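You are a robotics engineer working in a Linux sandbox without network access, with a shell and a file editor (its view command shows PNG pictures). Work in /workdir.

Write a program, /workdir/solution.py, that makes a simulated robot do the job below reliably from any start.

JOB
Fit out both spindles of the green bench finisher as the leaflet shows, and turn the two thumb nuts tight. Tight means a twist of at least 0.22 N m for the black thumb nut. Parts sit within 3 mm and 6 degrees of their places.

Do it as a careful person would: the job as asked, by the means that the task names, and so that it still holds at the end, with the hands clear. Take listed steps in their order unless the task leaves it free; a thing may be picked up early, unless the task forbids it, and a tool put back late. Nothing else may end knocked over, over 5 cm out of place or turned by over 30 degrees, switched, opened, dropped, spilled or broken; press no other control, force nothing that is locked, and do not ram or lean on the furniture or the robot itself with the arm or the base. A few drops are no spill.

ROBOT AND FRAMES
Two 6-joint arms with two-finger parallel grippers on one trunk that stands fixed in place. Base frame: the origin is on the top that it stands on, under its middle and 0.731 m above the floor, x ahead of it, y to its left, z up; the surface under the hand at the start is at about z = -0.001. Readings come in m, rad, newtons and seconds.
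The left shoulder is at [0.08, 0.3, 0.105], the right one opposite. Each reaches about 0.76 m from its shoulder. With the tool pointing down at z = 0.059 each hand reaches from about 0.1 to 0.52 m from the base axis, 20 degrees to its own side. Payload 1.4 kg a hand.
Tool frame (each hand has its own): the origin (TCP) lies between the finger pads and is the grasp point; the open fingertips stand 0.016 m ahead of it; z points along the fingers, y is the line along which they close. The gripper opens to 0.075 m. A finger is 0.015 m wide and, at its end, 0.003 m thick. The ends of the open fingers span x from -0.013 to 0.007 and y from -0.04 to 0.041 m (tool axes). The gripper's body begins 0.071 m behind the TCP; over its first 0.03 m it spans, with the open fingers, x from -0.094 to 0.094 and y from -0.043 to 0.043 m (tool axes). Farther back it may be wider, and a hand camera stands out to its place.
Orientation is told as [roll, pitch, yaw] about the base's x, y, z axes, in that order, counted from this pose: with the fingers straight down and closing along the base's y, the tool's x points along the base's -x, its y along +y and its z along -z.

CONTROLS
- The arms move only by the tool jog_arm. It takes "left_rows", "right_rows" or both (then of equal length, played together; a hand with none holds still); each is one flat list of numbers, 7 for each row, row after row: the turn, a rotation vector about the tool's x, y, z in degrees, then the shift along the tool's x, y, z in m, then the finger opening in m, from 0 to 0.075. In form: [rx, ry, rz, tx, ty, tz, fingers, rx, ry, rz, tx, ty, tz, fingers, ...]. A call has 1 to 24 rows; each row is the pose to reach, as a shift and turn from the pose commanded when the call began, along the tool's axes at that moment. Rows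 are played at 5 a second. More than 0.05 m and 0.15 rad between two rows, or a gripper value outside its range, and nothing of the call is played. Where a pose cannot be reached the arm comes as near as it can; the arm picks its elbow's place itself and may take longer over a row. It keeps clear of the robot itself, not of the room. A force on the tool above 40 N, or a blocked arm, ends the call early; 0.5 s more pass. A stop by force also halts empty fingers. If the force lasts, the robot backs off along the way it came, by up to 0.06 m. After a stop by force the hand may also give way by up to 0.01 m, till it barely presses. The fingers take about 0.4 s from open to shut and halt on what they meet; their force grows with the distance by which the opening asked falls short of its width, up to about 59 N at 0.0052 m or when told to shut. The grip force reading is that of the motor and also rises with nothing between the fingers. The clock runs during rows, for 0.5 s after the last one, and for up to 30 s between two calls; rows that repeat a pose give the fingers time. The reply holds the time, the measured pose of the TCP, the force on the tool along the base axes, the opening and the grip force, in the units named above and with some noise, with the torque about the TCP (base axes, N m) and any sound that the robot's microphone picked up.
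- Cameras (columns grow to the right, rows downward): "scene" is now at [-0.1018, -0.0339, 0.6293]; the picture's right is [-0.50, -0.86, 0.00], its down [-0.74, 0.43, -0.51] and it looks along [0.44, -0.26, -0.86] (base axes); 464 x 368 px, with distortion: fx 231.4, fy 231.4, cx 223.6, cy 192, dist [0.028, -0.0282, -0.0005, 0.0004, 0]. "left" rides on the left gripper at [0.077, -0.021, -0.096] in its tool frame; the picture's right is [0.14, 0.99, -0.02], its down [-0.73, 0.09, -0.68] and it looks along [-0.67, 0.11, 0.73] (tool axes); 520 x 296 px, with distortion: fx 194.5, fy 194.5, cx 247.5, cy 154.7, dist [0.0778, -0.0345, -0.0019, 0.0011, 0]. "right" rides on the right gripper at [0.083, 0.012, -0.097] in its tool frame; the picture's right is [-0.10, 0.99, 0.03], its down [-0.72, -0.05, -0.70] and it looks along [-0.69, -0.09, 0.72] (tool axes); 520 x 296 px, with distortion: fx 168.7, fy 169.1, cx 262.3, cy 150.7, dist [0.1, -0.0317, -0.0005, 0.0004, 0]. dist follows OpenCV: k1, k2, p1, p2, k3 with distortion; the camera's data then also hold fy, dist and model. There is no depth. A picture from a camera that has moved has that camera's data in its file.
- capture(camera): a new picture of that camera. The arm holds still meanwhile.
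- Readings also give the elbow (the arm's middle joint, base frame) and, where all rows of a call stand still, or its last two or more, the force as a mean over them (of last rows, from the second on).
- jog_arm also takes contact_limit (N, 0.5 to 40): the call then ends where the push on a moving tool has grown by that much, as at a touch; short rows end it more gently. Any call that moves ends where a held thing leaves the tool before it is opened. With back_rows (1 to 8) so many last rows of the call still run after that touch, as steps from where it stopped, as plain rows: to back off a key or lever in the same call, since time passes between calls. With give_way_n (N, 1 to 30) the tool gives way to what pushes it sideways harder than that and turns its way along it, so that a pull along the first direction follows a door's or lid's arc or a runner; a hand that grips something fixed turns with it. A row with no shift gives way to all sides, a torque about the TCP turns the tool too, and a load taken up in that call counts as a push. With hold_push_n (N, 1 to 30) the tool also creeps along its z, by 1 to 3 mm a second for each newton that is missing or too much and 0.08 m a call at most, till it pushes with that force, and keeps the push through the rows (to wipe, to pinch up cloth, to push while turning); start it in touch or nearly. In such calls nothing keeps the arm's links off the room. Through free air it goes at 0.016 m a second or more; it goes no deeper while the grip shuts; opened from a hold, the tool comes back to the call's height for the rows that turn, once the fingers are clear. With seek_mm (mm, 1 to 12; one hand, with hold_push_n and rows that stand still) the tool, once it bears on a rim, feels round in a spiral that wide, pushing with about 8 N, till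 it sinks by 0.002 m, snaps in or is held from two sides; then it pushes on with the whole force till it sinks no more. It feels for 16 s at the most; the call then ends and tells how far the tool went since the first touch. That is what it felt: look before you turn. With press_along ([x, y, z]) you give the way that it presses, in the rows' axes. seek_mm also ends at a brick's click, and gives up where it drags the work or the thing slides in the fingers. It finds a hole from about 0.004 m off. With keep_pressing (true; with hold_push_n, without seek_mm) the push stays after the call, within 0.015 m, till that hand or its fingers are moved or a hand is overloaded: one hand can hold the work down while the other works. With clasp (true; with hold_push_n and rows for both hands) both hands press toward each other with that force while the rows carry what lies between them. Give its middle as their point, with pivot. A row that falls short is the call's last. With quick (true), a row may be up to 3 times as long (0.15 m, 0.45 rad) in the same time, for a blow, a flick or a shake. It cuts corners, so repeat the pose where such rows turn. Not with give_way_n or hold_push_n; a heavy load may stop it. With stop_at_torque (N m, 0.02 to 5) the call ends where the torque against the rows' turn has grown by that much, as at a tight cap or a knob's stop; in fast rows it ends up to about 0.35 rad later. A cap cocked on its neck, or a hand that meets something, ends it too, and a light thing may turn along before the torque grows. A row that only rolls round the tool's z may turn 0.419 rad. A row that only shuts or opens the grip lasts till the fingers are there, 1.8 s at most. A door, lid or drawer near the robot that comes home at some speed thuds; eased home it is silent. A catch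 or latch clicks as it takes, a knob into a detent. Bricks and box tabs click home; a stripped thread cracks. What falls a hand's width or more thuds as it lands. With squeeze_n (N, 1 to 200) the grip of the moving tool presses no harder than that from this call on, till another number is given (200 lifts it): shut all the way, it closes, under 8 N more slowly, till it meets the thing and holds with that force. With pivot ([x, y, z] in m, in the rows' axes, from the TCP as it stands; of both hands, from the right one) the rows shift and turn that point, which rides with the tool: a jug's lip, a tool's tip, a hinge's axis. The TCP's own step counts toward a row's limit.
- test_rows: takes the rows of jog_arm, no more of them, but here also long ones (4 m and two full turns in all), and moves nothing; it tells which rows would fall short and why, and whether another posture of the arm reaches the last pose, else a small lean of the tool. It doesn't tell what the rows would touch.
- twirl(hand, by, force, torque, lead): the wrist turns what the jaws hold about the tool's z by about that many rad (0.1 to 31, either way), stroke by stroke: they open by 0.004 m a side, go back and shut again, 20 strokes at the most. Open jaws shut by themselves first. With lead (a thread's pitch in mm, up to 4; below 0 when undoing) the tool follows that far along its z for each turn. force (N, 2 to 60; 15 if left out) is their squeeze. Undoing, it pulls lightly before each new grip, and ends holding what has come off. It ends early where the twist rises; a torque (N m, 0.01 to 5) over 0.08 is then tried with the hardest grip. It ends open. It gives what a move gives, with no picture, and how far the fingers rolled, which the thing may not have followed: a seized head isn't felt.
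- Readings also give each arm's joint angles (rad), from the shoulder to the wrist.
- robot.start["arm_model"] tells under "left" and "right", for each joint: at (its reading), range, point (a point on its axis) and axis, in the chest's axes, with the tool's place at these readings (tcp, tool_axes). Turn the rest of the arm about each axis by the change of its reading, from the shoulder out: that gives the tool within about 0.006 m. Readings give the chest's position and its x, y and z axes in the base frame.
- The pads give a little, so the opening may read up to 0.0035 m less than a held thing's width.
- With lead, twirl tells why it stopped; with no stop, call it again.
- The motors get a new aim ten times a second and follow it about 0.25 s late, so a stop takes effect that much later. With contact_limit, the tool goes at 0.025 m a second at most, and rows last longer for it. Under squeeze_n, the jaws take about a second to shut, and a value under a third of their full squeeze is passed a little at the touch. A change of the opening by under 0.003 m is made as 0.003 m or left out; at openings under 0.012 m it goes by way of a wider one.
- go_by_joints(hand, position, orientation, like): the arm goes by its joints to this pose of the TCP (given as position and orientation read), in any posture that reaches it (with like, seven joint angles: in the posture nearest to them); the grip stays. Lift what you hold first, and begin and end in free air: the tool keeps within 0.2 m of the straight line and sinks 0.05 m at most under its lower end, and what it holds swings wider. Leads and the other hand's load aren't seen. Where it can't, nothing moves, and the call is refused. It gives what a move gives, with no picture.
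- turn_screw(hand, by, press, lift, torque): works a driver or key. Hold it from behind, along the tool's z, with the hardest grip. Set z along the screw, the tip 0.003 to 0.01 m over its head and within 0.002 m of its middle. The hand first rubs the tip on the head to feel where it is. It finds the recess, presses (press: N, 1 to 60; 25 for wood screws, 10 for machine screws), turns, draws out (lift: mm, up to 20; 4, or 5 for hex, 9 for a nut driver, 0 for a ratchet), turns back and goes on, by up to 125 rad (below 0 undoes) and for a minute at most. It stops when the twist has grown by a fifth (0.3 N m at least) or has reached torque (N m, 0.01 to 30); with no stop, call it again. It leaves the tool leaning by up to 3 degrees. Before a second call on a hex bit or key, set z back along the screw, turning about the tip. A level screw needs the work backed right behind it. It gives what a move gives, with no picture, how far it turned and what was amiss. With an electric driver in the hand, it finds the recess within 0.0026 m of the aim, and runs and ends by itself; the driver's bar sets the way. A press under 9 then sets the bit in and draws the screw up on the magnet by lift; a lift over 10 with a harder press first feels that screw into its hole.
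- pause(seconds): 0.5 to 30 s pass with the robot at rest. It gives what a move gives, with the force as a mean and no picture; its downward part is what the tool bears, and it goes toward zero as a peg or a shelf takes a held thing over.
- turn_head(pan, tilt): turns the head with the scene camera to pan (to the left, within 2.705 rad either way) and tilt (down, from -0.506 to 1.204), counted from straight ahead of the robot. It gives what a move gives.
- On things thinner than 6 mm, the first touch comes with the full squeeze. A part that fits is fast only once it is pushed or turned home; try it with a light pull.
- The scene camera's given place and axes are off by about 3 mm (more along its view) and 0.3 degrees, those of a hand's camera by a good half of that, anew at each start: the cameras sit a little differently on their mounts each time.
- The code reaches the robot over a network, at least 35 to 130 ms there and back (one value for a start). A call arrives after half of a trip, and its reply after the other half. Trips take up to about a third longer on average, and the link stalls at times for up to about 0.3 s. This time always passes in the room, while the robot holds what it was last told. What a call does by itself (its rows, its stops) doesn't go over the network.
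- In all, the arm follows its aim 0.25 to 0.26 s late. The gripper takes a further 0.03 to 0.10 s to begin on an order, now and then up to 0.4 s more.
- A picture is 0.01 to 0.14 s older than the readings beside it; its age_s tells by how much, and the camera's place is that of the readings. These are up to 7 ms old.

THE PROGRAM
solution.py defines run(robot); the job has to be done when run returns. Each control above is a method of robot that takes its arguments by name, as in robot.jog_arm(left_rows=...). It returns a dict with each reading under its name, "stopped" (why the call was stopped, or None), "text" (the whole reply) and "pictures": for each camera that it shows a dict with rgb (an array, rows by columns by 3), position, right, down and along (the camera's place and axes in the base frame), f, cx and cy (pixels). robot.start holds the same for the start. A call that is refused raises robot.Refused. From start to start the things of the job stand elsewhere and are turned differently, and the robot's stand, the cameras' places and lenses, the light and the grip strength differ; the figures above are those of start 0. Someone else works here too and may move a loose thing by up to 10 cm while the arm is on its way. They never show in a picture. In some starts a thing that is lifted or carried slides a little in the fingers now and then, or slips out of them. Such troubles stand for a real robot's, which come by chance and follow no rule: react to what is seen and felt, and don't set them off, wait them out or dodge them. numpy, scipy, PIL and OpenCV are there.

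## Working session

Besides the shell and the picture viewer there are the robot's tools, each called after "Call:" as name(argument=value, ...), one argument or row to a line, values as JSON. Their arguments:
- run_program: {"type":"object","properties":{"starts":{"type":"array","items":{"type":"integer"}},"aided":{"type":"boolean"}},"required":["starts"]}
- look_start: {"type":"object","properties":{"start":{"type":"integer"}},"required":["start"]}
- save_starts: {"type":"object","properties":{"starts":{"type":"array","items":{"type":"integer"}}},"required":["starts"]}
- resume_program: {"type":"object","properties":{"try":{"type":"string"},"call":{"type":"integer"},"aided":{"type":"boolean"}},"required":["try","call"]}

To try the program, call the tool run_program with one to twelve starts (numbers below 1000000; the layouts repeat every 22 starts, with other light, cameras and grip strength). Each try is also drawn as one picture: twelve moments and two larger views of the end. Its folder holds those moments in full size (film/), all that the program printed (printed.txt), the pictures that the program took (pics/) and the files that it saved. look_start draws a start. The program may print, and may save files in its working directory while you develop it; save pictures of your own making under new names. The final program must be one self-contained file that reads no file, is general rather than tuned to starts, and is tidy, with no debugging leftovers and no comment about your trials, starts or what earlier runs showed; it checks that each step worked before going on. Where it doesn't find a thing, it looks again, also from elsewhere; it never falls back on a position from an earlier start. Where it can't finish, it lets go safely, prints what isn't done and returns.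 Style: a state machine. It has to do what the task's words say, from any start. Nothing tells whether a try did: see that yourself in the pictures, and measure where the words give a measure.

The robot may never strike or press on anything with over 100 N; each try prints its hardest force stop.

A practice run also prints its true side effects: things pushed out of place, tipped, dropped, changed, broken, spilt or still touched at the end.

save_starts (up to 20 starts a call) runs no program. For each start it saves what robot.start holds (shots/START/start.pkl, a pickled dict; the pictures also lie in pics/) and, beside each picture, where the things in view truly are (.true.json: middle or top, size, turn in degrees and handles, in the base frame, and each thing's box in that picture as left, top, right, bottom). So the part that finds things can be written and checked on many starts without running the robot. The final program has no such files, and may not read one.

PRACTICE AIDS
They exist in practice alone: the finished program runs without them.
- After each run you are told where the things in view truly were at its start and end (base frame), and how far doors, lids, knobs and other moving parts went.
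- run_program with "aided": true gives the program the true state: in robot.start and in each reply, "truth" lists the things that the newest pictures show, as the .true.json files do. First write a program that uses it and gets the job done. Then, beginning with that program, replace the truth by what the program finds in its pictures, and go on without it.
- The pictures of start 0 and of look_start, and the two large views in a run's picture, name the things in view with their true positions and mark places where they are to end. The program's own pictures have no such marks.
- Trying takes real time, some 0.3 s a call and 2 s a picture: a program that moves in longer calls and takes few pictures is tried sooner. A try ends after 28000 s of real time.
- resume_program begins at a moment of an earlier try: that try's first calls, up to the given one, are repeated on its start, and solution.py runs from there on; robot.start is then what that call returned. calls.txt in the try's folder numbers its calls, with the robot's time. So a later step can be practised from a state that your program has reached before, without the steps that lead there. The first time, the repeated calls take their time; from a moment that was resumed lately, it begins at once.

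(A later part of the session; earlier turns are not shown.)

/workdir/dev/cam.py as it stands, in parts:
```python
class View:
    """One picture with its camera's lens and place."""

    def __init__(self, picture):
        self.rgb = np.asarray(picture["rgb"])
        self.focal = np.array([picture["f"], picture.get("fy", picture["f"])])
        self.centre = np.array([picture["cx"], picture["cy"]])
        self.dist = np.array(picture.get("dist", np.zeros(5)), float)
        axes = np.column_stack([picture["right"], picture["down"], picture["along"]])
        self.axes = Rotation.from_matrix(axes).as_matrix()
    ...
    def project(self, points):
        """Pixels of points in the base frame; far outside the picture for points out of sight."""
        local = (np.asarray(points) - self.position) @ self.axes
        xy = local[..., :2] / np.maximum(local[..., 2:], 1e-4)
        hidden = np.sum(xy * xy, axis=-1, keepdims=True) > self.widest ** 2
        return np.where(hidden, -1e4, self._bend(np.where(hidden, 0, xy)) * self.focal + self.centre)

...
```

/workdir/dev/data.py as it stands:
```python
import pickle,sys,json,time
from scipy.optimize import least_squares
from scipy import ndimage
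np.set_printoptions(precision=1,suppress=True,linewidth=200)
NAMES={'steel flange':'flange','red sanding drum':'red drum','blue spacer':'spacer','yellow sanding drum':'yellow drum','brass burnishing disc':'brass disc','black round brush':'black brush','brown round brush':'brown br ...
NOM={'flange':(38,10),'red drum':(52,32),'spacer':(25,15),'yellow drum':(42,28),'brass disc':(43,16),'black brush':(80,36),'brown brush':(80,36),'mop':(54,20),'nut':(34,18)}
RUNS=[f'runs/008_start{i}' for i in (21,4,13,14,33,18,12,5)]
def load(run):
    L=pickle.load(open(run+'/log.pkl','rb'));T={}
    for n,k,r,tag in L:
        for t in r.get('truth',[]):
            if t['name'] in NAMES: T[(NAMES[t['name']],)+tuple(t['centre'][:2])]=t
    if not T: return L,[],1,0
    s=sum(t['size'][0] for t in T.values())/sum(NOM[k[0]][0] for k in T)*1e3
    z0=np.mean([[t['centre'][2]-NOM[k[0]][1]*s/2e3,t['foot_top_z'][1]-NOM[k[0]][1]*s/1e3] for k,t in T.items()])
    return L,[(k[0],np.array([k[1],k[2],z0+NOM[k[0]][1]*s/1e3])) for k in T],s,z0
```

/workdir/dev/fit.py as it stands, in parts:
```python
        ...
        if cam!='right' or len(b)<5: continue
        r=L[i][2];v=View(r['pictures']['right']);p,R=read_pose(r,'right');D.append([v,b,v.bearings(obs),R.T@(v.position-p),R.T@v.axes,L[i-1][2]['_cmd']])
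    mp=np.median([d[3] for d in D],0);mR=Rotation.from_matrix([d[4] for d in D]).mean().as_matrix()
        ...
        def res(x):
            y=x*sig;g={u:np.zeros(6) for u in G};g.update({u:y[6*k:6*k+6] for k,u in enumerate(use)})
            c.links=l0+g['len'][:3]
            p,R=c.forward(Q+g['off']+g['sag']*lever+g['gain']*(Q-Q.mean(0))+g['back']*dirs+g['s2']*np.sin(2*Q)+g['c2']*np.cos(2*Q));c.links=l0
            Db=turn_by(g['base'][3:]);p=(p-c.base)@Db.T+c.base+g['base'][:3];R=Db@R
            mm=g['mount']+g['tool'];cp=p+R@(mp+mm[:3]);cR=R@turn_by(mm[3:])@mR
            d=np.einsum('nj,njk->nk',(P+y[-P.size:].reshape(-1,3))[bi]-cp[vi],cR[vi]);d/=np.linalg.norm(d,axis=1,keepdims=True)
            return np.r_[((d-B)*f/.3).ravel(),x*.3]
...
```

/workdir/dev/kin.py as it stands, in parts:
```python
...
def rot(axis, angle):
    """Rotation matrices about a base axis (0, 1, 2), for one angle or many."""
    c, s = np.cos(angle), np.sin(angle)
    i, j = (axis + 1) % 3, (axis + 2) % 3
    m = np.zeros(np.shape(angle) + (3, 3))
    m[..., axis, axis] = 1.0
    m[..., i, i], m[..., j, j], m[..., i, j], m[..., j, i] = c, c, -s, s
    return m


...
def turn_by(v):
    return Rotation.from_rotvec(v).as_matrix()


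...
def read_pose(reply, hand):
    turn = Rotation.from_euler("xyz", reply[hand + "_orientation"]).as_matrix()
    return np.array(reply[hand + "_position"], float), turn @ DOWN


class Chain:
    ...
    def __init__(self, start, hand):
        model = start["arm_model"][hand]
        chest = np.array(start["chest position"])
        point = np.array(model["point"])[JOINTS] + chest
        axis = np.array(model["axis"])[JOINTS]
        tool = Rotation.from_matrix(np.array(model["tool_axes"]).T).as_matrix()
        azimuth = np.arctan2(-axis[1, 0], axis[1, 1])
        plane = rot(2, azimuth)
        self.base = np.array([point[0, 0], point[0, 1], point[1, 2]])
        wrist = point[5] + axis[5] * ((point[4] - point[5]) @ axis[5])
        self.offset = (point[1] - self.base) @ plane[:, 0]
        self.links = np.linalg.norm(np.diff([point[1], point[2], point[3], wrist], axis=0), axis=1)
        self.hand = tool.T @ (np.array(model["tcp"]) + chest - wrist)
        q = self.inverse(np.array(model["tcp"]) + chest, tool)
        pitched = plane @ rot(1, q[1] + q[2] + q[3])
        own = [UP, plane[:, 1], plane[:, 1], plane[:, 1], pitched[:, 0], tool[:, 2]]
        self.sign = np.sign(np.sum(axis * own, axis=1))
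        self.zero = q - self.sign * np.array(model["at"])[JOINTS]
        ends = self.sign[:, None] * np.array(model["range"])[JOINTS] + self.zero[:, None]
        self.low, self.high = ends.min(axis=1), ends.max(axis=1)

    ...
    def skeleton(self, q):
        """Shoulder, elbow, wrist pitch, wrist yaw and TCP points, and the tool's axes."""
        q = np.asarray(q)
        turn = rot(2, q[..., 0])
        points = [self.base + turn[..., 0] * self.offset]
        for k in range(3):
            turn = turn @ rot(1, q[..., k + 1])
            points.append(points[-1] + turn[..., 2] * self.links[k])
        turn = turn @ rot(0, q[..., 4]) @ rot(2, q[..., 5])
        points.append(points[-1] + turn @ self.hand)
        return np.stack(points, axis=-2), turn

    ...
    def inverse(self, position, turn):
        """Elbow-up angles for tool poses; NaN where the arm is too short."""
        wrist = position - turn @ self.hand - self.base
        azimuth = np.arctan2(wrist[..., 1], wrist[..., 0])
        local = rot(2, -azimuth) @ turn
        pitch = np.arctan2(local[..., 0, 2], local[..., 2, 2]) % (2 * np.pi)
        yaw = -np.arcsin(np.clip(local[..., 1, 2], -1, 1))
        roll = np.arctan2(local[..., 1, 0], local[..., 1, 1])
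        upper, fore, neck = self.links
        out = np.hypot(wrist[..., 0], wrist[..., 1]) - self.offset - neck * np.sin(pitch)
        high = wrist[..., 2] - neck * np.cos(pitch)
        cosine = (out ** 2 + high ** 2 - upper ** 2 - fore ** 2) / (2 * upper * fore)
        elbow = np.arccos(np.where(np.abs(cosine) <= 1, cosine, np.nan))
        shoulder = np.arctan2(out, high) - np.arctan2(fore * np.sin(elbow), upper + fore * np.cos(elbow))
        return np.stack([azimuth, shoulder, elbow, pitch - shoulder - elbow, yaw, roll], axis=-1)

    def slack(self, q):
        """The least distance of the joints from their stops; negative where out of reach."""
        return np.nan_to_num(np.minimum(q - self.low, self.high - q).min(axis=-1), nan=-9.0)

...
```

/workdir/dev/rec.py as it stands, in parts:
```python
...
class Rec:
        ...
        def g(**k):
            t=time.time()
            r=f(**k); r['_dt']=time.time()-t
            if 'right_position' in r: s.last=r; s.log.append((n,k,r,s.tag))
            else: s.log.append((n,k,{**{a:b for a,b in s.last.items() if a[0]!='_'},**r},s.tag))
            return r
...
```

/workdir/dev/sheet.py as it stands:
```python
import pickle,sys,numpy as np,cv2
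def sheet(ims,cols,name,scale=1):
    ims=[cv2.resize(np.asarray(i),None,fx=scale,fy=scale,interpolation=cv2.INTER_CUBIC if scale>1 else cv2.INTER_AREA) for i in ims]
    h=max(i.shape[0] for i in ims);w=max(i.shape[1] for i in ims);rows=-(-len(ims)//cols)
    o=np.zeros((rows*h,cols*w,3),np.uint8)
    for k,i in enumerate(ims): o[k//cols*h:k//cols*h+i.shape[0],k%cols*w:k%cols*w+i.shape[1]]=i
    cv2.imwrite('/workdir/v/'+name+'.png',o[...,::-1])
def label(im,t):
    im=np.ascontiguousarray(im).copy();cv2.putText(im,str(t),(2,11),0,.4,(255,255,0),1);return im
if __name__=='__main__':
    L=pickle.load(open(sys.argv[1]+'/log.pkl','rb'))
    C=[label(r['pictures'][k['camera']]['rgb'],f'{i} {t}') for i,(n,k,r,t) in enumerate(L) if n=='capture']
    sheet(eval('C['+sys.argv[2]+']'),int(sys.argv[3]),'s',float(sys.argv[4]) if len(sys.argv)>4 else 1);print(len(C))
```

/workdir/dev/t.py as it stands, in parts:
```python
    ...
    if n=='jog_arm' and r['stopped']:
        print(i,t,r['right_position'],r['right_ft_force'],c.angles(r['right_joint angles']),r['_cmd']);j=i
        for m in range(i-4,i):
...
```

View /workdir/v/s.png

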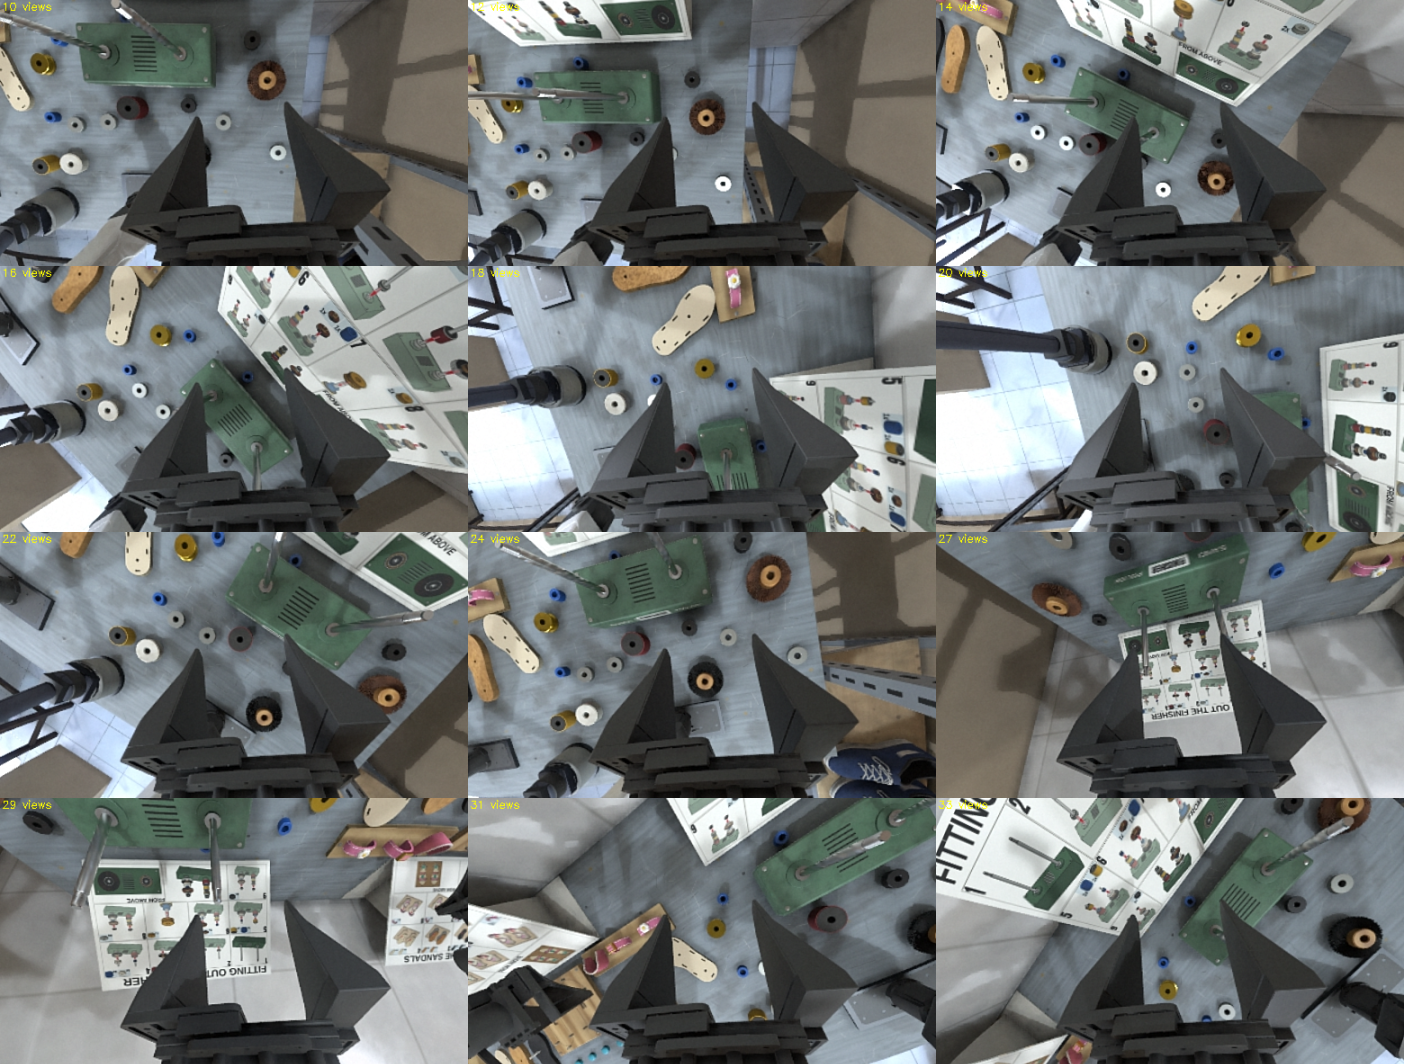

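```bash
cd /workdir; sed -e "s/for use in (\['off','mount'\].*/for use in (['off','mount','sag','back'],['off','mount','sag','back','base'],['off','sag','back','tool'],['off','mount','sag','back','gain'],['off','sag','back','base','tool']):/" -e "s/if use==.*/keep=(o.x*sig*1e3)[:30].round(0).astype(int).reshape(5,6).tolist()/" dev/fit.py > dev/fit2.py; time python dev/fit2.py
```

```text
start21 0.23/0.46 0.17/0.29 0.23/0.46 0.24/0.48 0.17/0.30 
     [[0, 9, 2, 51, 15, -4], [0, -3, -55, -131, -16, 0], [-3, -1, 0, -1, -2, -3], [10, 1, -8, 3, -14, 0], [1, 2, -3, -1, -1, -4]]
_start4 0.31/0.75 0.21/0.49 0.31/0.75 0.33/0.78 0.20/0.48 
     [[1, -10, 40, -85, 9, -15], [0, 22, -79, 15, 0, 0], [-2, 0, 0, 0, -1, -1], [-16, 2, 0, 0, -8, 0], [4, 3, -8, -1, -3, -9]]
start13 0.16/0.29 0.15/0.27 0.16/0.29 0.15/0.25 0.14/0.27 
     [[7, 16, -11, 20, 30, 37], [0, 1, -67, -54, -82, 0], [-4, 0, 0, -1, -1, -1], [-1, 1, -5, 2, -18, 1], [-5, 3, 1, 1, -1, 9]]
start14 0.23/0.45 0.20/0.39 0.23/0.45 0.22/0.43 0.20/0.39 
     [[-4, 2, -14, -15, -22, 1], [0, 21, 42, 114, -52, 0], [-1, 0, 0, -1, -1, -2], [-4, -1, -3, -1, -14, -1], [1, 3, -4, -1, -4, -3]]
start33 0.22/0.44 0.17/0.31 0.22/0.43 0.22/0.45 0.17/0.31 
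     [[-4, -5, 12, 18, -18, 6], [0, 28, 7, 82, -57, 0], [-2, -1, 0, 0, 0, -1], [7, -2, -3, 1, -15, -1], [2, 5, -6, 2, -1, -4]]
start18 0.25/0.50 0.18/0.36 0.24/0.50 0.30/0.46 0.18/0.35 
     [[-10, 10, -11, 23, -31, 18], [0, 7, 45, 170, -44, 0], [-2, 1, 0, 1, 0, -2], [7, -2, -6, -1, -22, -2], [0, 4, -2, 1, -6, 2]]
start12 0.17/0.27 0.11/0.23 0.17/0.27 0.16/0.28 0.11/0.23 
     [[0, 1, -19, 13, -4, 13], [0, 22, 70, 102, -75, 0], [-3, -2, -1, 0, 0, -1], [3, -1, -4, 0, -16, 0], [-1, 3, -1, 0, -2, 1]]
_start5 0.26/0.46 0.19/0.33 0.26/0.46 0.35/0.61 0.19/0.33 
     [[-13, 12, -25, 71, -35, -12], [0, 13, 17, 34, -100, 0], [-2, -3, -1, 0, 0, -1], [13, 1, -9, 0, -24, -2], [1, 1, 1, 1, -7, -6]]
real	0m8.121s
user	0m15.568s
sys	0m0.108s
```

```bash
cd /workdir; python - <<'E'
s=open('dev/fit.py').read()
s=s.replace("G={","G={'ori':np.r_[[.01]*3,[.03]*3],'shift':np.r_[[.01]*3,[1e-9]*3],'lens':np.full(6,.01),")
s=s.replace("mm=g['mount']","p=p+g['ori'][:3]+g['shift'][:3];R=turn_by(g['ori'][3:])@R;mm=g['mount']")
s=s.replace("cR[vi]);d/=","cR[vi]);d=d+np.c_[d[:,0]*g['lens'][0]+d[:,2]*g['lens'][1],d[:,1]*g['lens'][0]+d[:,2]*g['lens'][2],0*d[:,0]];d/=")
import re
s=re.sub(r"for use in .*","B0=['off','mount','sag','back']\n    for use in (B0+['base'],B0+['shift'],B0+['ori'],B0+['lens'],B0+['base','ori'],B0+['base','gain'],['off','mount','back','base'],B0+['base','lens'],B0+['base','ori','lens']):",s)
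s=re.sub(r"if use==.*","keep=(o.x*sig*1e3)[:42].round(0).astype(int).reshape(7,6).tolist()",s)
open('dev/fit2.py','w').write(s)
E
python dev/fit2.py
```

```text
start21 0.17/0.29 0.17/0.31 0.17/0.31 0.23/0.43 0.17/0.29 0.17/0.28 0.17/0.29 0.16/0.27 0.15/0.29 
     [[0, 7, 13, 39, 14, -4], [2, 1, -3, -1, 1, 0], [0, 0, -50, -79, -46, 0], [-4, -1, 0, -1, -2, -2], [5, 1, -2, 4, -13, 0], [5, 1, -2, -2, -1, 3], [2, -5, -1, 0, 0, 0]]
_start4 0.21/0.49 0.19/0.50 0.21/0.44 0.31/0.75 0.22/0.41 0.19/0.51 0.24/0.49 0.19/0.51 0.20/0.41 
     [[1, 0, 36, -54, 9, -26], [2, 3, -4, 0, -3, -1], [0, 28, -206, -48, 4, 0], [-2, -1, 0, 1, -1, -1], [-7, 1, -5, 0, -27, 0], [-7, 1, -5, 0, 15, -4], [-9, -4, -2, 0, 0, 0]]
start13 0.15/0.27 0.16/0.29 0.14/0.27 0.16/0.29 0.13/0.24 0.13/0.24 0.15/0.27 0.14/0.26 0.12/0.24 
     [[7, 12, -5, 9, 31, 50], [-2, 1, -1, 0, 0, 0], [0, 8, -48, 20, -84, 0], [-5, 0, 0, -1, -1, -1], [0, 0, -2, 0, -18, 1], [0, 0, -2, 2, 1, 4], [8, -3, -3, 0, 0, 0]]
start14 0.20/0.39 0.23/0.41 0.21/0.39 0.22/0.42 0.20/0.38 0.19/0.37 0.23/0.41 0.19/0.38 0.20/0.37 
     [[-3, 6, -18, -4, -21, -3], [0, 2, -2, 0, -4, -1], [0, 21, 8, 69, -48, 0], [-2, 0, 0, -1, -1, -2], [-2, -1, -3, -2, -20, -1], [-2, -1, -3, 1, 4, -2], [-3, -6, -1, 0, 0, 0]]
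start33 0.17/0.31 0.19/0.33 0.17/0.33 0.22/0.45 0.16/0.31 0.16/0.30 0.20/0.34 0.17/0.32 0.16/0.31 
     [[-3, -2, 6, 25, -17, 3], [1, 5, -3, 3, 0, -2], [0, 26, 2, 39, -51, 0], [-2, -1, 0, 0, 0, -1], [3, -1, -2, 4, -14, 0], [3, -1, -2, -2, -1, -4], [-3, -3, -4, 0, 0, 0]]
start18 0.18/0.36 0.22/0.39 0.21/0.38 0.25/0.50 0.19/0.34 0.17/0.33 0.18/0.37 0.19/0.36 0.19/0.33 
     [[-10, 13, -12, 33, -32, 24], [0, 2, 0, 2, -4, -1], [0, 4, 11, 122, -58, 0], [-2, 1, 0, 1, 0, -2], [4, -1, -3, 0, -25, -2], [4, -1, -3, -3, 4, 3], [1, -5, -3, 0, 0, 0]]
start12 0.11/0.23 0.15/0.27 0.13/0.26 0.15/0.28 0.11/0.23 0.11/0.23 0.15/0.27 0.11/0.24 0.11/0.23 
     [[0, 6, -30, 27, -3, 16], [-1, 3, -1, 0, -1, -1], [0, 24, 50, 49, -92, 0], [-3, -2, -1, 0, 0, -1], [2, -1, -4, 0, -22, 0], [2, -1, -4, -1, 6, 0], [2, -1, -2, 0, 0, 0]]
_start5 0.19/0.33 0.20/0.37 0.19/0.36 0.26/0.48 0.18/0.36 0.19/0.33 0.19/0.35 0.18/0.36 0.17/0.35 
     [[-10, 9, -9, 53, -33, -20], [3, 0, -2, -1, -15, 0], [0, 20, 23, 165, -46, 0], [-1, -2, -1, 0, 0, -1], [6, 0, -3, -3, -24, -2], [6, 0, -3, 7, -6, -3], [8, -4, 8, 0, 0, 0]]
```

```bash
mkdir -p /workdir/src; cd /workdir; cat > src/a_geometry.py <<'E'
"""Fits out both spindles of the bench finisher as its leaflet shows and turns the thumb nuts tight."""
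from collections import namedtuple

import cv2
import numpy as np
from scipy import ndimage
from scipy.spatial.transform import Rotation

# ---------------------------------------------------------------- geometry

DOWN = np.diag([-1.0, 1.0, -1.0])
UP = np.array([0.0, 0.0, 1.0])
norm = np.linalg.norm


def rot(axis, angle):
    """Rotation matrices about a base axis (0, 1, 2), for one angle or many."""
    c, s = np.cos(angle), np.sin(angle)
    i, j = (axis + 1) % 3, (axis + 2) % 3
    m = np.zeros(np.shape(angle) + (3, 3))
    m[..., axis, axis] = 1.0
    m[..., i, i], m[..., j, j], m[..., i, j], m[..., j, i] = c, c, -s, s
    return m


def euler(angles):
    return rot(2, angles[..., 2]) @ rot(1, angles[..., 1]) @ rot(0, angles[..., 0])


def rotvec(m):
    return Rotation.from_matrix(m).as_rotvec()


def apply(m, v):
    return np.einsum("...ij,...j->...i", m, v)


def unit(v):
    return v / np.maximum(norm(v, axis=-1, keepdims=True), 1e-12)


def wrap(angle):
    return (angle + np.pi) % (2 * np.pi) - np.pi


def spokes(count):
    """Level unit vectors, evenly spread round the compass."""
    return rot(2, np.arange(count) * 2 * np.pi / count)[..., 0]


def lattice(*axes):
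    return np.stack(np.meshgrid(*axes, indexing="ij"), axis=-1).squeeze()


def attitude(heading, lean):
    """Tool axes with level jaws; the fingers lean by `lean` toward `heading`."""
    return rot(2, heading) @ rot(1, -np.asarray(lean)) @ DOWN


def read_pose(reply, hand):
    return np.array(reply[hand + "_position"], float), euler(np.array(reply[hand + "_orientation"], float)) @ DOWN


class Box(namedtuple("Box", "middle axes half")):
    def distance(self, points):
        beyond = np.abs((points - self.middle) @ self.axes) - self.half
        return norm(np.maximum(beyond, 0), axis=-1) + np.minimum(beyond.max(axis=-1), 0)

    def cloud(self):
        return self.middle + (lattice(*[np.linspace(-1, 1, 12)] * 3).reshape(-1, 3) * self.half) @ self.axes.T


class Post(namedtuple("Post", "top radius")):
    def distance(self, points):
        aside = np.hypot(points[..., 0] - self.top[0], points[..., 1] - self.top[1]) - self.radius
        above = points[..., 2] - self.top[2]
        return np.hypot(np.maximum(aside, 0), np.maximum(above, 0)) + np.minimum(np.maximum(aside, above), 0)


# ---------------------------------------------------------------- the arm's shape and kinematics

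def finger_cloud():
    """Points on the skin of one finger, in tool axes, with its pad at y = 0."""
    depth = [-0.065, -0.05, -0.037, -0.02, 0.0, 0.015]
    back = [-0.095, -0.095, -0.06, -0.042, -0.021, -0.005]
    thick = [0.034, 0.034, 0.024, 0.016, 0.007, 0.003]
    points = []
    for z in np.linspace(-0.065, 0.015, 11):
        far = np.interp(z, depth, back)
        for x in np.linspace(far, 0.008, int((0.008 - far) / 0.012) + 2):
            points += [(x, 0.0, z), (x, np.interp(z, depth, thick), z)]
    return np.array(points)


FINGER = finger_cloud()
PALM = lattice(np.linspace(-0.095, 0.01, 9), np.linspace(-0.045, 0.045, 8), [-0.06, -0.078, -0.095]).reshape(-1, 3)


def gripper_clouds(opening):
    finger = FINGER + [0, opening / 2, 0]
    return [finger, finger * [1, -1, 1], PALM]


class Chain:
    """Kinematics of one arm as its motors read it. Its angles: azimuth, three pitches, wrist yaw and roll."""

    def __init__(self, start, hand):
        moving = [0, 1, 3, 4, 5, 6]
        model = start["arm_model"][hand]
        chest = np.array(start["chest position"])
        point = np.array(model["point"])[moving] + chest
        axis = np.array(model["axis"])[moving]
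        tcp = np.array(model["tcp"]) + chest
        tool = Rotation.from_matrix(np.array(model["tool_axes"]).T).as_matrix()
        plane = rot(2, np.arctan2(-axis[1, 0], axis[1, 1]))
        wrist = point[5] + axis[5] * ((point[4] - point[5]) @ axis[5])
        self.base = np.array([point[0, 0], point[0, 1], point[1, 2]])
        self.offset = (point[1] - self.base) @ plane[:, 0]
        self.links = norm(np.diff([point[1], point[2], point[3], wrist], axis=0), axis=1)
        self.hand = tool.T @ (tcp - wrist)
        q = self.inverse(tcp, tool)
        pitched = plane @ rot(1, q[1] + q[2] + q[3])
        sign = np.sign(np.sum(axis * [UP, plane[:, 1], plane[:, 1], plane[:, 1], pitched[:, 0], tool[:, 2]], axis=1))
        ends = q + sign * (np.array(model["range"])[moving].T - np.array(model["at"])[moving])
        self.low, self.high = ends.min(axis=0), ends.max(axis=0)

    def skeleton(self, q):
        """Shoulder, elbow, wrist pitch, wrist yaw and TCP points, and the tool's axes."""
        turn = rot(2, q[..., 0])
        points = [self.base + turn[..., 0] * self.offset]
        for k in range(3):
            turn = turn @ rot(1, q[..., k + 1])
            points.append(points[-1] + turn[..., 2] * self.links[k])
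        turn = turn @ rot(0, q[..., 4]) @ rot(2, q[..., 5])
        points.append(points[-1] + turn @ self.hand)
        return np.stack(points, axis=-2), turn

    def forward(self, q):
        points, turn = self.skeleton(q)
        return points[..., 4, :], turn

    def inverse(self, position, turn):
        """Elbow-up angles for tool poses; NaN where the arm is too short."""
        wrist = position - turn @ self.hand - self.base
        azimuth = np.arctan2(wrist[..., 1], wrist[..., 0])
        local = rot(2, -azimuth) @ turn
        pitch = np.arctan2(local[..., 0, 2], local[..., 2, 2]) % (2 * np.pi)
        yaw = -np.arcsin(np.clip(local[..., 1, 2], -1, 1))
        roll = np.arctan2(local[..., 1, 0], local[..., 1, 1])
        upper, fore, neck = self.links
        out = np.hypot(wrist[..., 0], wrist[..., 1]) - self.offset - neck * np.sin(pitch)
        high = wrist[..., 2] - neck * np.cos(pitch)
        cosine = (out ** 2 + high ** 2 - upper ** 2 - fore ** 2) / (2 * upper * fore)
        elbow = np.arccos(np.where(np.abs(cosine) <= 1, cosine, np.nan))
        shoulder = np.arctan2(out, high) - np.arctan2(fore * np.sin(elbow), upper + fore * np.cos(elbow))
        return np.stack([azimuth, shoulder, elbow, pitch - shoulder - elbow, yaw, roll], axis=-1)

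    def slack(self, q):
        """The least distance of the joints from their stops; negative where out of reach."""
        return np.nan_to_num(np.minimum(q - self.low, self.high - q).min(axis=-1), nan=-9.0)


class Rig:
    """An arm with the fitted errors of its readings: where its tool and its camera truly are."""

    # Expected sizes of: joint offsets, sag under weight, backlash, gain, base pose and camera mount.
    SPREAD = np.array([[0.02, 0.02, 0.04, 0.05, 0.04, 0.04], [1e-6, 0.04, 0.06, 0.08, 0.06, 1e-6],
                       [0.003, 0.001, 0.001, 0.001, 0.001, 0.001], [0.006] * 6,
                       [0.01, 0.004, 0.006, 0.006, 0.02, 0.006], [0.002] * 3 + [0.004] * 3])

    def __init__(self, start, hand):
        self.chain = Chain(start, hand)
        view = View(hand, start["pictures"][hand])
        position, turn = read_pose(start, hand)
        self.eye, self.eye_axes = turn.T @ (view.position - position), turn.T @ view.axes
        self.errors = np.zeros_like(self.SPREAD)

    def pose(self, q, sense=0.0, errors=None):
        """The true pose of the TCP for read angles; `sense` is the way each joint last moved."""
        offset, sag, backlash, gain, base, _ = np.moveaxis(self.errors if errors is None else errors, -2, 0)
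        points, _ = self.chain.skeleton(q)
        lever = ((2 * points[..., 3:4, :] + points[..., 4:, :]) / 3 - points) @ rot(2, q[..., 0])
        lever = lever[..., [0, 0, 1, 2, 3, 3], [0, 0, 0, 0, 1, 1]]
        middle = (self.chain.low + self.chain.high) / 2
        position, turn = self.chain.forward(q + offset + sag * lever + backlash * sense + gain * (q - middle))
        tilt = euler(base[..., 3:])
        return apply(tilt, position - self.chain.base) + self.chain.base + base[..., :3], tilt @ turn

    def angles(self, position, turn):
        """The read angles at which the TCP truly has this pose."""
        aim, aim_turn = position, turn
        for _ in range(4):
            got, got_turn = self.pose(self.chain.inverse(aim, aim_turn))
            aim, aim_turn = aim + position - got, turn @ np.swapaxes(got_turn, -1, -2) @ aim_turn
        return self.chain.inverse(aim, aim_turn)

    def state(self, view, sense):
        turn = view.axes @ self.eye_axes.T
        return np.array([self.chain.inverse(view.position - turn @ self.eye, turn), sense])

    def camera(self, state, errors):
        position, turn = self.pose(state[..., 0, :], state[..., 1, :], errors)
        mount = errors[..., 5, :]
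        return position + apply(turn, self.eye + mount[..., :3]), turn @ euler(mount[..., 3:]) @ self.eye_axes


class Mast:
    """The scene camera with the fitted error of its mount."""

    SPREAD = np.array([0.003, 0.003, 0.006, 0.005, 0.005, 0.005])

    def __init__(self):
        self.errors = np.zeros(6)

    @staticmethod
    def state(view, _):
        return np.vstack([view.axes, view.position])

    @staticmethod
    def camera(state, errors):
        axes = state[..., :3, :]
        return state[..., 3, :] + apply(axes, errors[..., :3]), axes @ euler(errors[..., 3:])


# ---------------------------------------------------------------- pictures

class View:
    """One picture with its camera's lens and place."""

    def __init__(self, camera, picture):
        self.camera = camera
        self.rgb = np.asarray(picture["rgb"])
        self.focal = np.array([picture["f"], picture.get("fy", picture["f"])])
        self.centre = np.array([picture["cx"], picture["cy"]])
        self.dist = np.array(picture.get("dist", np.zeros(5)), float)
        self.axes = Rotation.from_matrix(np.column_stack([picture[k] for k in ("right", "down", "along")])).as_matrix()
        self.position = np.array(picture["position"], float)
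        self.state = None
        self.free = np.ones(self.rgb.shape[:2], np.uint8)
        corner = norm(np.maximum(self.centre, self.rgb.shape[1::-1] - self.centre) / self.focal)
        radii = np.linspace(0, 4, 400)
        bent = self._bend(np.column_stack([radii, 0 * radii]))[:, 0]
        self.widest = radii[np.argmax((bent > 1.3 * corner) | (np.gradient(bent, radii) < 0.3) | (radii > 3.9))]

    def _bend(self, xy):
        k1, k2, p1, p2, k3 = self.dist
        x, y = xy[..., 0], xy[..., 1]
        r2 = x * x + y * y
        gain = 1 + r2 * (k1 + r2 * (k2 + r2 * k3))
        return np.stack([x * gain + 2 * p1 * x * y + p2 * (r2 + 2 * x * x),
                         y * gain + p1 * (r2 + 2 * y * y) + 2 * p2 * x * y], axis=-1)

    def project(self, points):
        """Pixels of points in the base frame; far outside the picture for points out of sight."""
        local = (points - self.position) @ self.axes
        xy = local[..., :2] / np.maximum(local[..., 2:], 1e-4)
        hidden = np.sum(xy * xy, axis=-1, keepdims=True) > self.widest ** 2
        return np.where(hidden, -1e4, self._bend(np.where(hidden, 0, xy)) * self.focal + self.centre)

    def slide(self, point, level):
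        """The point at another level on the same line of sight."""
        return self.position + (point - self.position) * (level - self.position[2]) / (point[2] - self.position[2])

    def grain(self, point):
        """The length that a pixel spans at a point."""
        return max((point - self.position) @ self.axes[:, 2], 0.02) / self.focal[0]

    def cover(self, cloud):
        """Marks what a convex body hides."""
        pixels = self.project(cloud)
        pixels = pixels[pixels[:, 0] > -5e3].astype(np.int32)
        if len(pixels) > 2:
            cv2.fillConvexPoly(self.free, cv2.convexHull(pixels), 0)

    def _read(self, image, points, **how):
        pixels = self.project(points).astype(np.float32)
        rows = pixels.reshape(-1, pixels.shape[-2] if pixels.ndim > 1 else 1, 2)
        return cv2.remap(image, rows, None, **how).reshape(pixels.shape[:-1] + image.shape[2:])

    def shows(self, points):
        return self._read(self.free, points, interpolation=cv2.INTER_NEAREST) > 0

    def sample(self, points):
        """The picture's colours at points in the base frame."""
        return self._read(self.rgb, points, interpolation=cv2.INTER_CUBIC,
                          borderMode=cv2.BORDER_REPLICATE).astype(np.float32)


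E
cat > dev/cal.py <<'E'
# calibrated views of the survey logs, from the truth
exec(open('src/a_geometry.py').read()+open('dev/data.py').read()+open('dev/sheet.py').read().split("if __name__")[0])
import importlib.util
ALL=pickle.load(open('dev/obs.pkl','rb'))
def calibrated(run):
    L,T,s,z0=load(run);P=np.array([t[1] for t in T]);rigs={'right':Rig(L[0][2],'right'),'scene':Mast()};V={}
    for i,(n,k,r,tag) in enumerate(L):
        if n!='capture': continue
        cam=k['camera'];v=View(cam,r['pictures'][cam]);v.state=rigs[cam].state(v,np.zeros(6))
        if cam=='right':
            v.state[1]=np.tanh((L[i-1][2]['_cmd']-v.state[0])/.006)
            p,R=rigs[cam].chain.forward(v.state[0])
            for c in gripper_clouds(.075): v.cover(p+c@R.T)
        V[i]=v
    for cam,rig in rigs.items():
        O=[o for o in ALL[run] if o[1]==cam and len(o[2])>=5];S=np.array([V[o[0]].state for o in O])
        def res(x):
            pp,AA=rig.camera(S,x.reshape(rig.SPREAD.shape)*rig.SPREAD);out=[x*.7]
            for o,p,A in zip(O,pp,AA):
                v=V[o[0]];v.position,v.axes=p,A;out.append(np.clip(v.project(P[o[2]])-o[3],-50,50).ravel()/.3)
            return np.concatenate(out)
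        rig.errors=least_squares(res,rig.SPREAD.ravel()*0,loss='soft_l1').x.reshape(rig.SPREAD.shape)*rig.SPREAD
    for v in V.values(): v.position,v.axes=rigs[v.camera].camera(v.state,rigs[v.camera].errors)
    return list(V.values()),T,s,z0,rigs
if __name__=='__main__':
    D={r:calibrated(r) for r in RUNS};pickle.dump(D,open('dev/cal.pkl','wb'))
    ims=[]
    for r,(V,T,s,z0,rigs) in D.items():
        print(r,len(T),round(s,3),round(z0,4),V[-1].focal,(rigs['right'].errors*1e3).round().astype(int).tolist())
        G=lattice(np.arange(.74,-.05,-.002),np.arange(.3,-.9,-.002),[z0+.0])
        A=np.array([np.where((v.shows(G)&(unit(v.position-G)[...,2]>.5))[...,None],v.sample(G),np.nan) for v in V])
        ims.append(np.nan_to_num(np.nanmedian(A,0)).astype(np.uint8))
    sheet(ims[:6],2,'s')
E
time python dev/cal.py 2>&1 | grep -v -i warn
```

```text
  ims.append(np.nan_to_num(np.nanmedian(A,0)).astype(np.uint8))
runs/008_start21 15 1.074 -0.0021 [187.7 187.6] [[1, 3, -1, 39, 15, -6], [0, 20, -6, -52, 44, 0], [-3, 0, 0, -1, -1, -3], [0, 1, 4, 2, -4, -1], [9, 1, -4, 2, -15, 0], [0, 3, -2, -1, 1, -1]]
runs/008_start4 15 0.946 -0.0025 [188.4 188.3] [[1, -8, 38, -86, 8, -23], [0, 29, -49, -8, 68, 0], [-2, 1, 0, 0, 0, -1], [-1, 7, 4, -2, -3, -1], [-17, 2, 6, 1, -7, 0], [3, 4, -6, -2, 2, -1]]
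runs/008_start13 15 1.051 -0.0081 [168.6 168.2] [[7, 12, -18, 9, 30, 46], [0, 14, -28, -26, 106, 0], [-4, 0, -1, -1, -1, -1], [-2, -3, 1, 5, 0, 0], [-1, 1, -5, 1, -17, 1], [-4, 1, 1, 2, -1, 0]]
runs/008_start14 15 1.033 -0.0057 [175.4 175.8] [[-6, 0, -8, -17, -23, -1], [0, 36, 42, 162, 169, 0], [-1, -1, 0, -1, -1, -2], [-2, 0, 3, -3, -1, 0], [-5, -1, 2, -3, -17, -1], [0, 4, -1, 0, 0, -1]]
runs/008_start33 15 0.971 -0.0096 [118.1 118.3] [[-5, -4, 14, 12, -18, 4], [0, 32, 25, 165, 9, 0], [-2, -2, 0, 1, 0, 0], [-2, 3, -2, -2, -9, 0], [7, -2, 1, 1, -14, 0], [1, 5, -5, 2, 2, -1]]
runs/008_start18 15 0.995 -0.008 [152.3 152.5] [[-9, 12, 4, 16, -29, 23], [0, 12, -8, 257, 85, 0], [-1, 0, 1, 1, 0, -2], [-3, -1, -5, 1, -2, 0], [6, -2, -4, -1, -23, -1], [0, 4, -1, 1, -4, -1]]
runs/008_start12 15 1.026 -0.0066 [145.6 145.6] [[-1, 1, -16, 18, -4, 14], [0, 25, 41, 92, 30, 0], [-3, -1, 0, -1, 0, -1], [0, 0, -2, -1, -4, 0], [3, -1, -5, 0, -16, 0], [-2, 3, -1, 0, -3, -1]]
runs/008_start5 15 1.033 -0.0011 [133.3 133.1] [[-16, 3, -12, 61, -36, -16], [0, 43, 24, 20, 26, 0], [-1, -1, -2, 0, 0, -1], [-3, 3, 9, -2, -12, 0], [12, 1, -4, -3, -25, -1], [1, 2, 2, 1, -6, -1]]
real	0m14.511s
user	0m15.983s
sys	0m1.708s
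```

View /workdir/v/s.png

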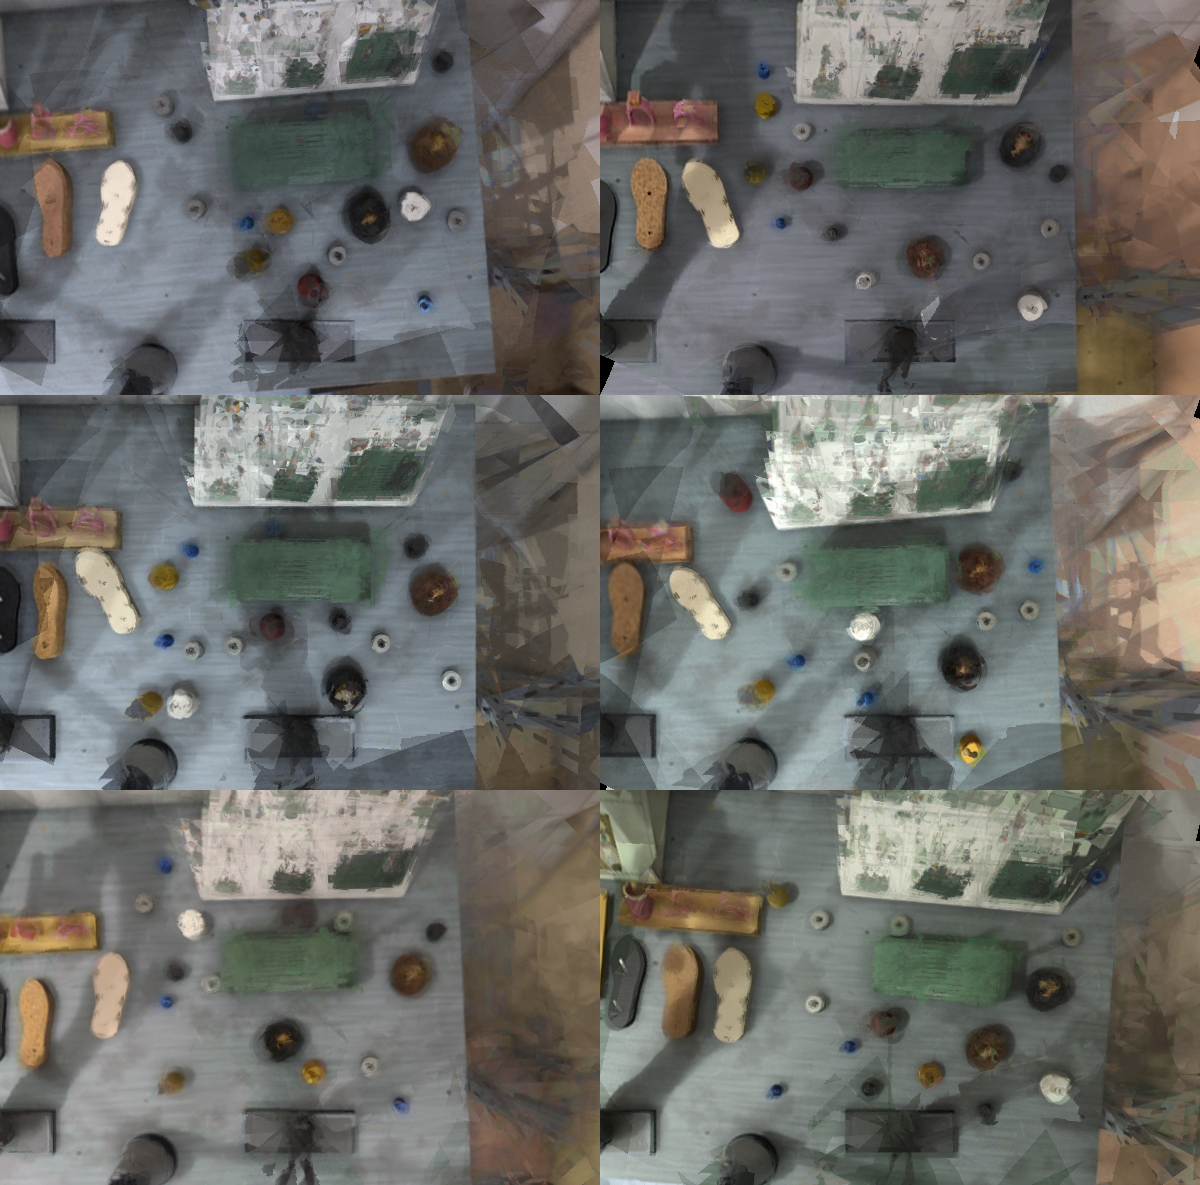

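```bash
cd /workdir; cat > dev/t1.py <<'E'
exec(open('dev/cal.py').read().split("if __name__=='__main__':\n    D")[0])
D=pickle.load(open('dev/cal.pkl','rb'))
ims=[]
for r in RUNS[:3]:
    V,T,s,z0,rigs=D[r]
    for kind in NOM:
        best=None
        for k,p in T:
            if k!=kind: continue
            for v in V:
                el=unit(v.position-p)[2]
                if v.shows(p+spokes(8)*.045).all() and (el>.85 if r!=RUNS[2] else el<.75):
                    g=v.grain(p)
                    if best is None or g<best[0]: best=(g,v,p)
        if best is None: ims.append(np.zeros((150,150,3),np.uint8));continue
        g,v,p=best;a=unit(np.cross(UP,p-v.position));b=unit(np.cross(a,p-v.position));t=np.linspace(-.05,.05,150)
        ims.append(v.sample(p+t[None,:,None]*a+t[:,None,None]*b).astype(np.uint8))
for st in range(18):
    S=pickle.load(open(f'shots/{st}/start.pkl','rb'));v=View('right',S['pictures']['right']);p,R=read_pose(S,'right');o=[]
    for sg in (-1,1):
        u=v.project(p+np.array([[.007,sg*.0375,.016],[-.005,sg*.0375,.016],[.007,sg*.0375,0]])@R.T);c=u[0].round().astype(int)
        im=cv2.resize(v.rgb[c[1]-10:c[1]+20,c[0]-7:c[0]+8],None,fx=5,fy=5,interpolation=cv2.INTER_CUBIC)
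        for w in u: cv2.circle(im,tuple(((w-c+[7.5,10.5])*5).astype(int).tolist()),2,(255,0,0),-1)
        o.append(im)
    ims.append(np.hstack(o))
sheet(ims,9,'s')
E
python dev/t1.py
```

```text
(no output)
```

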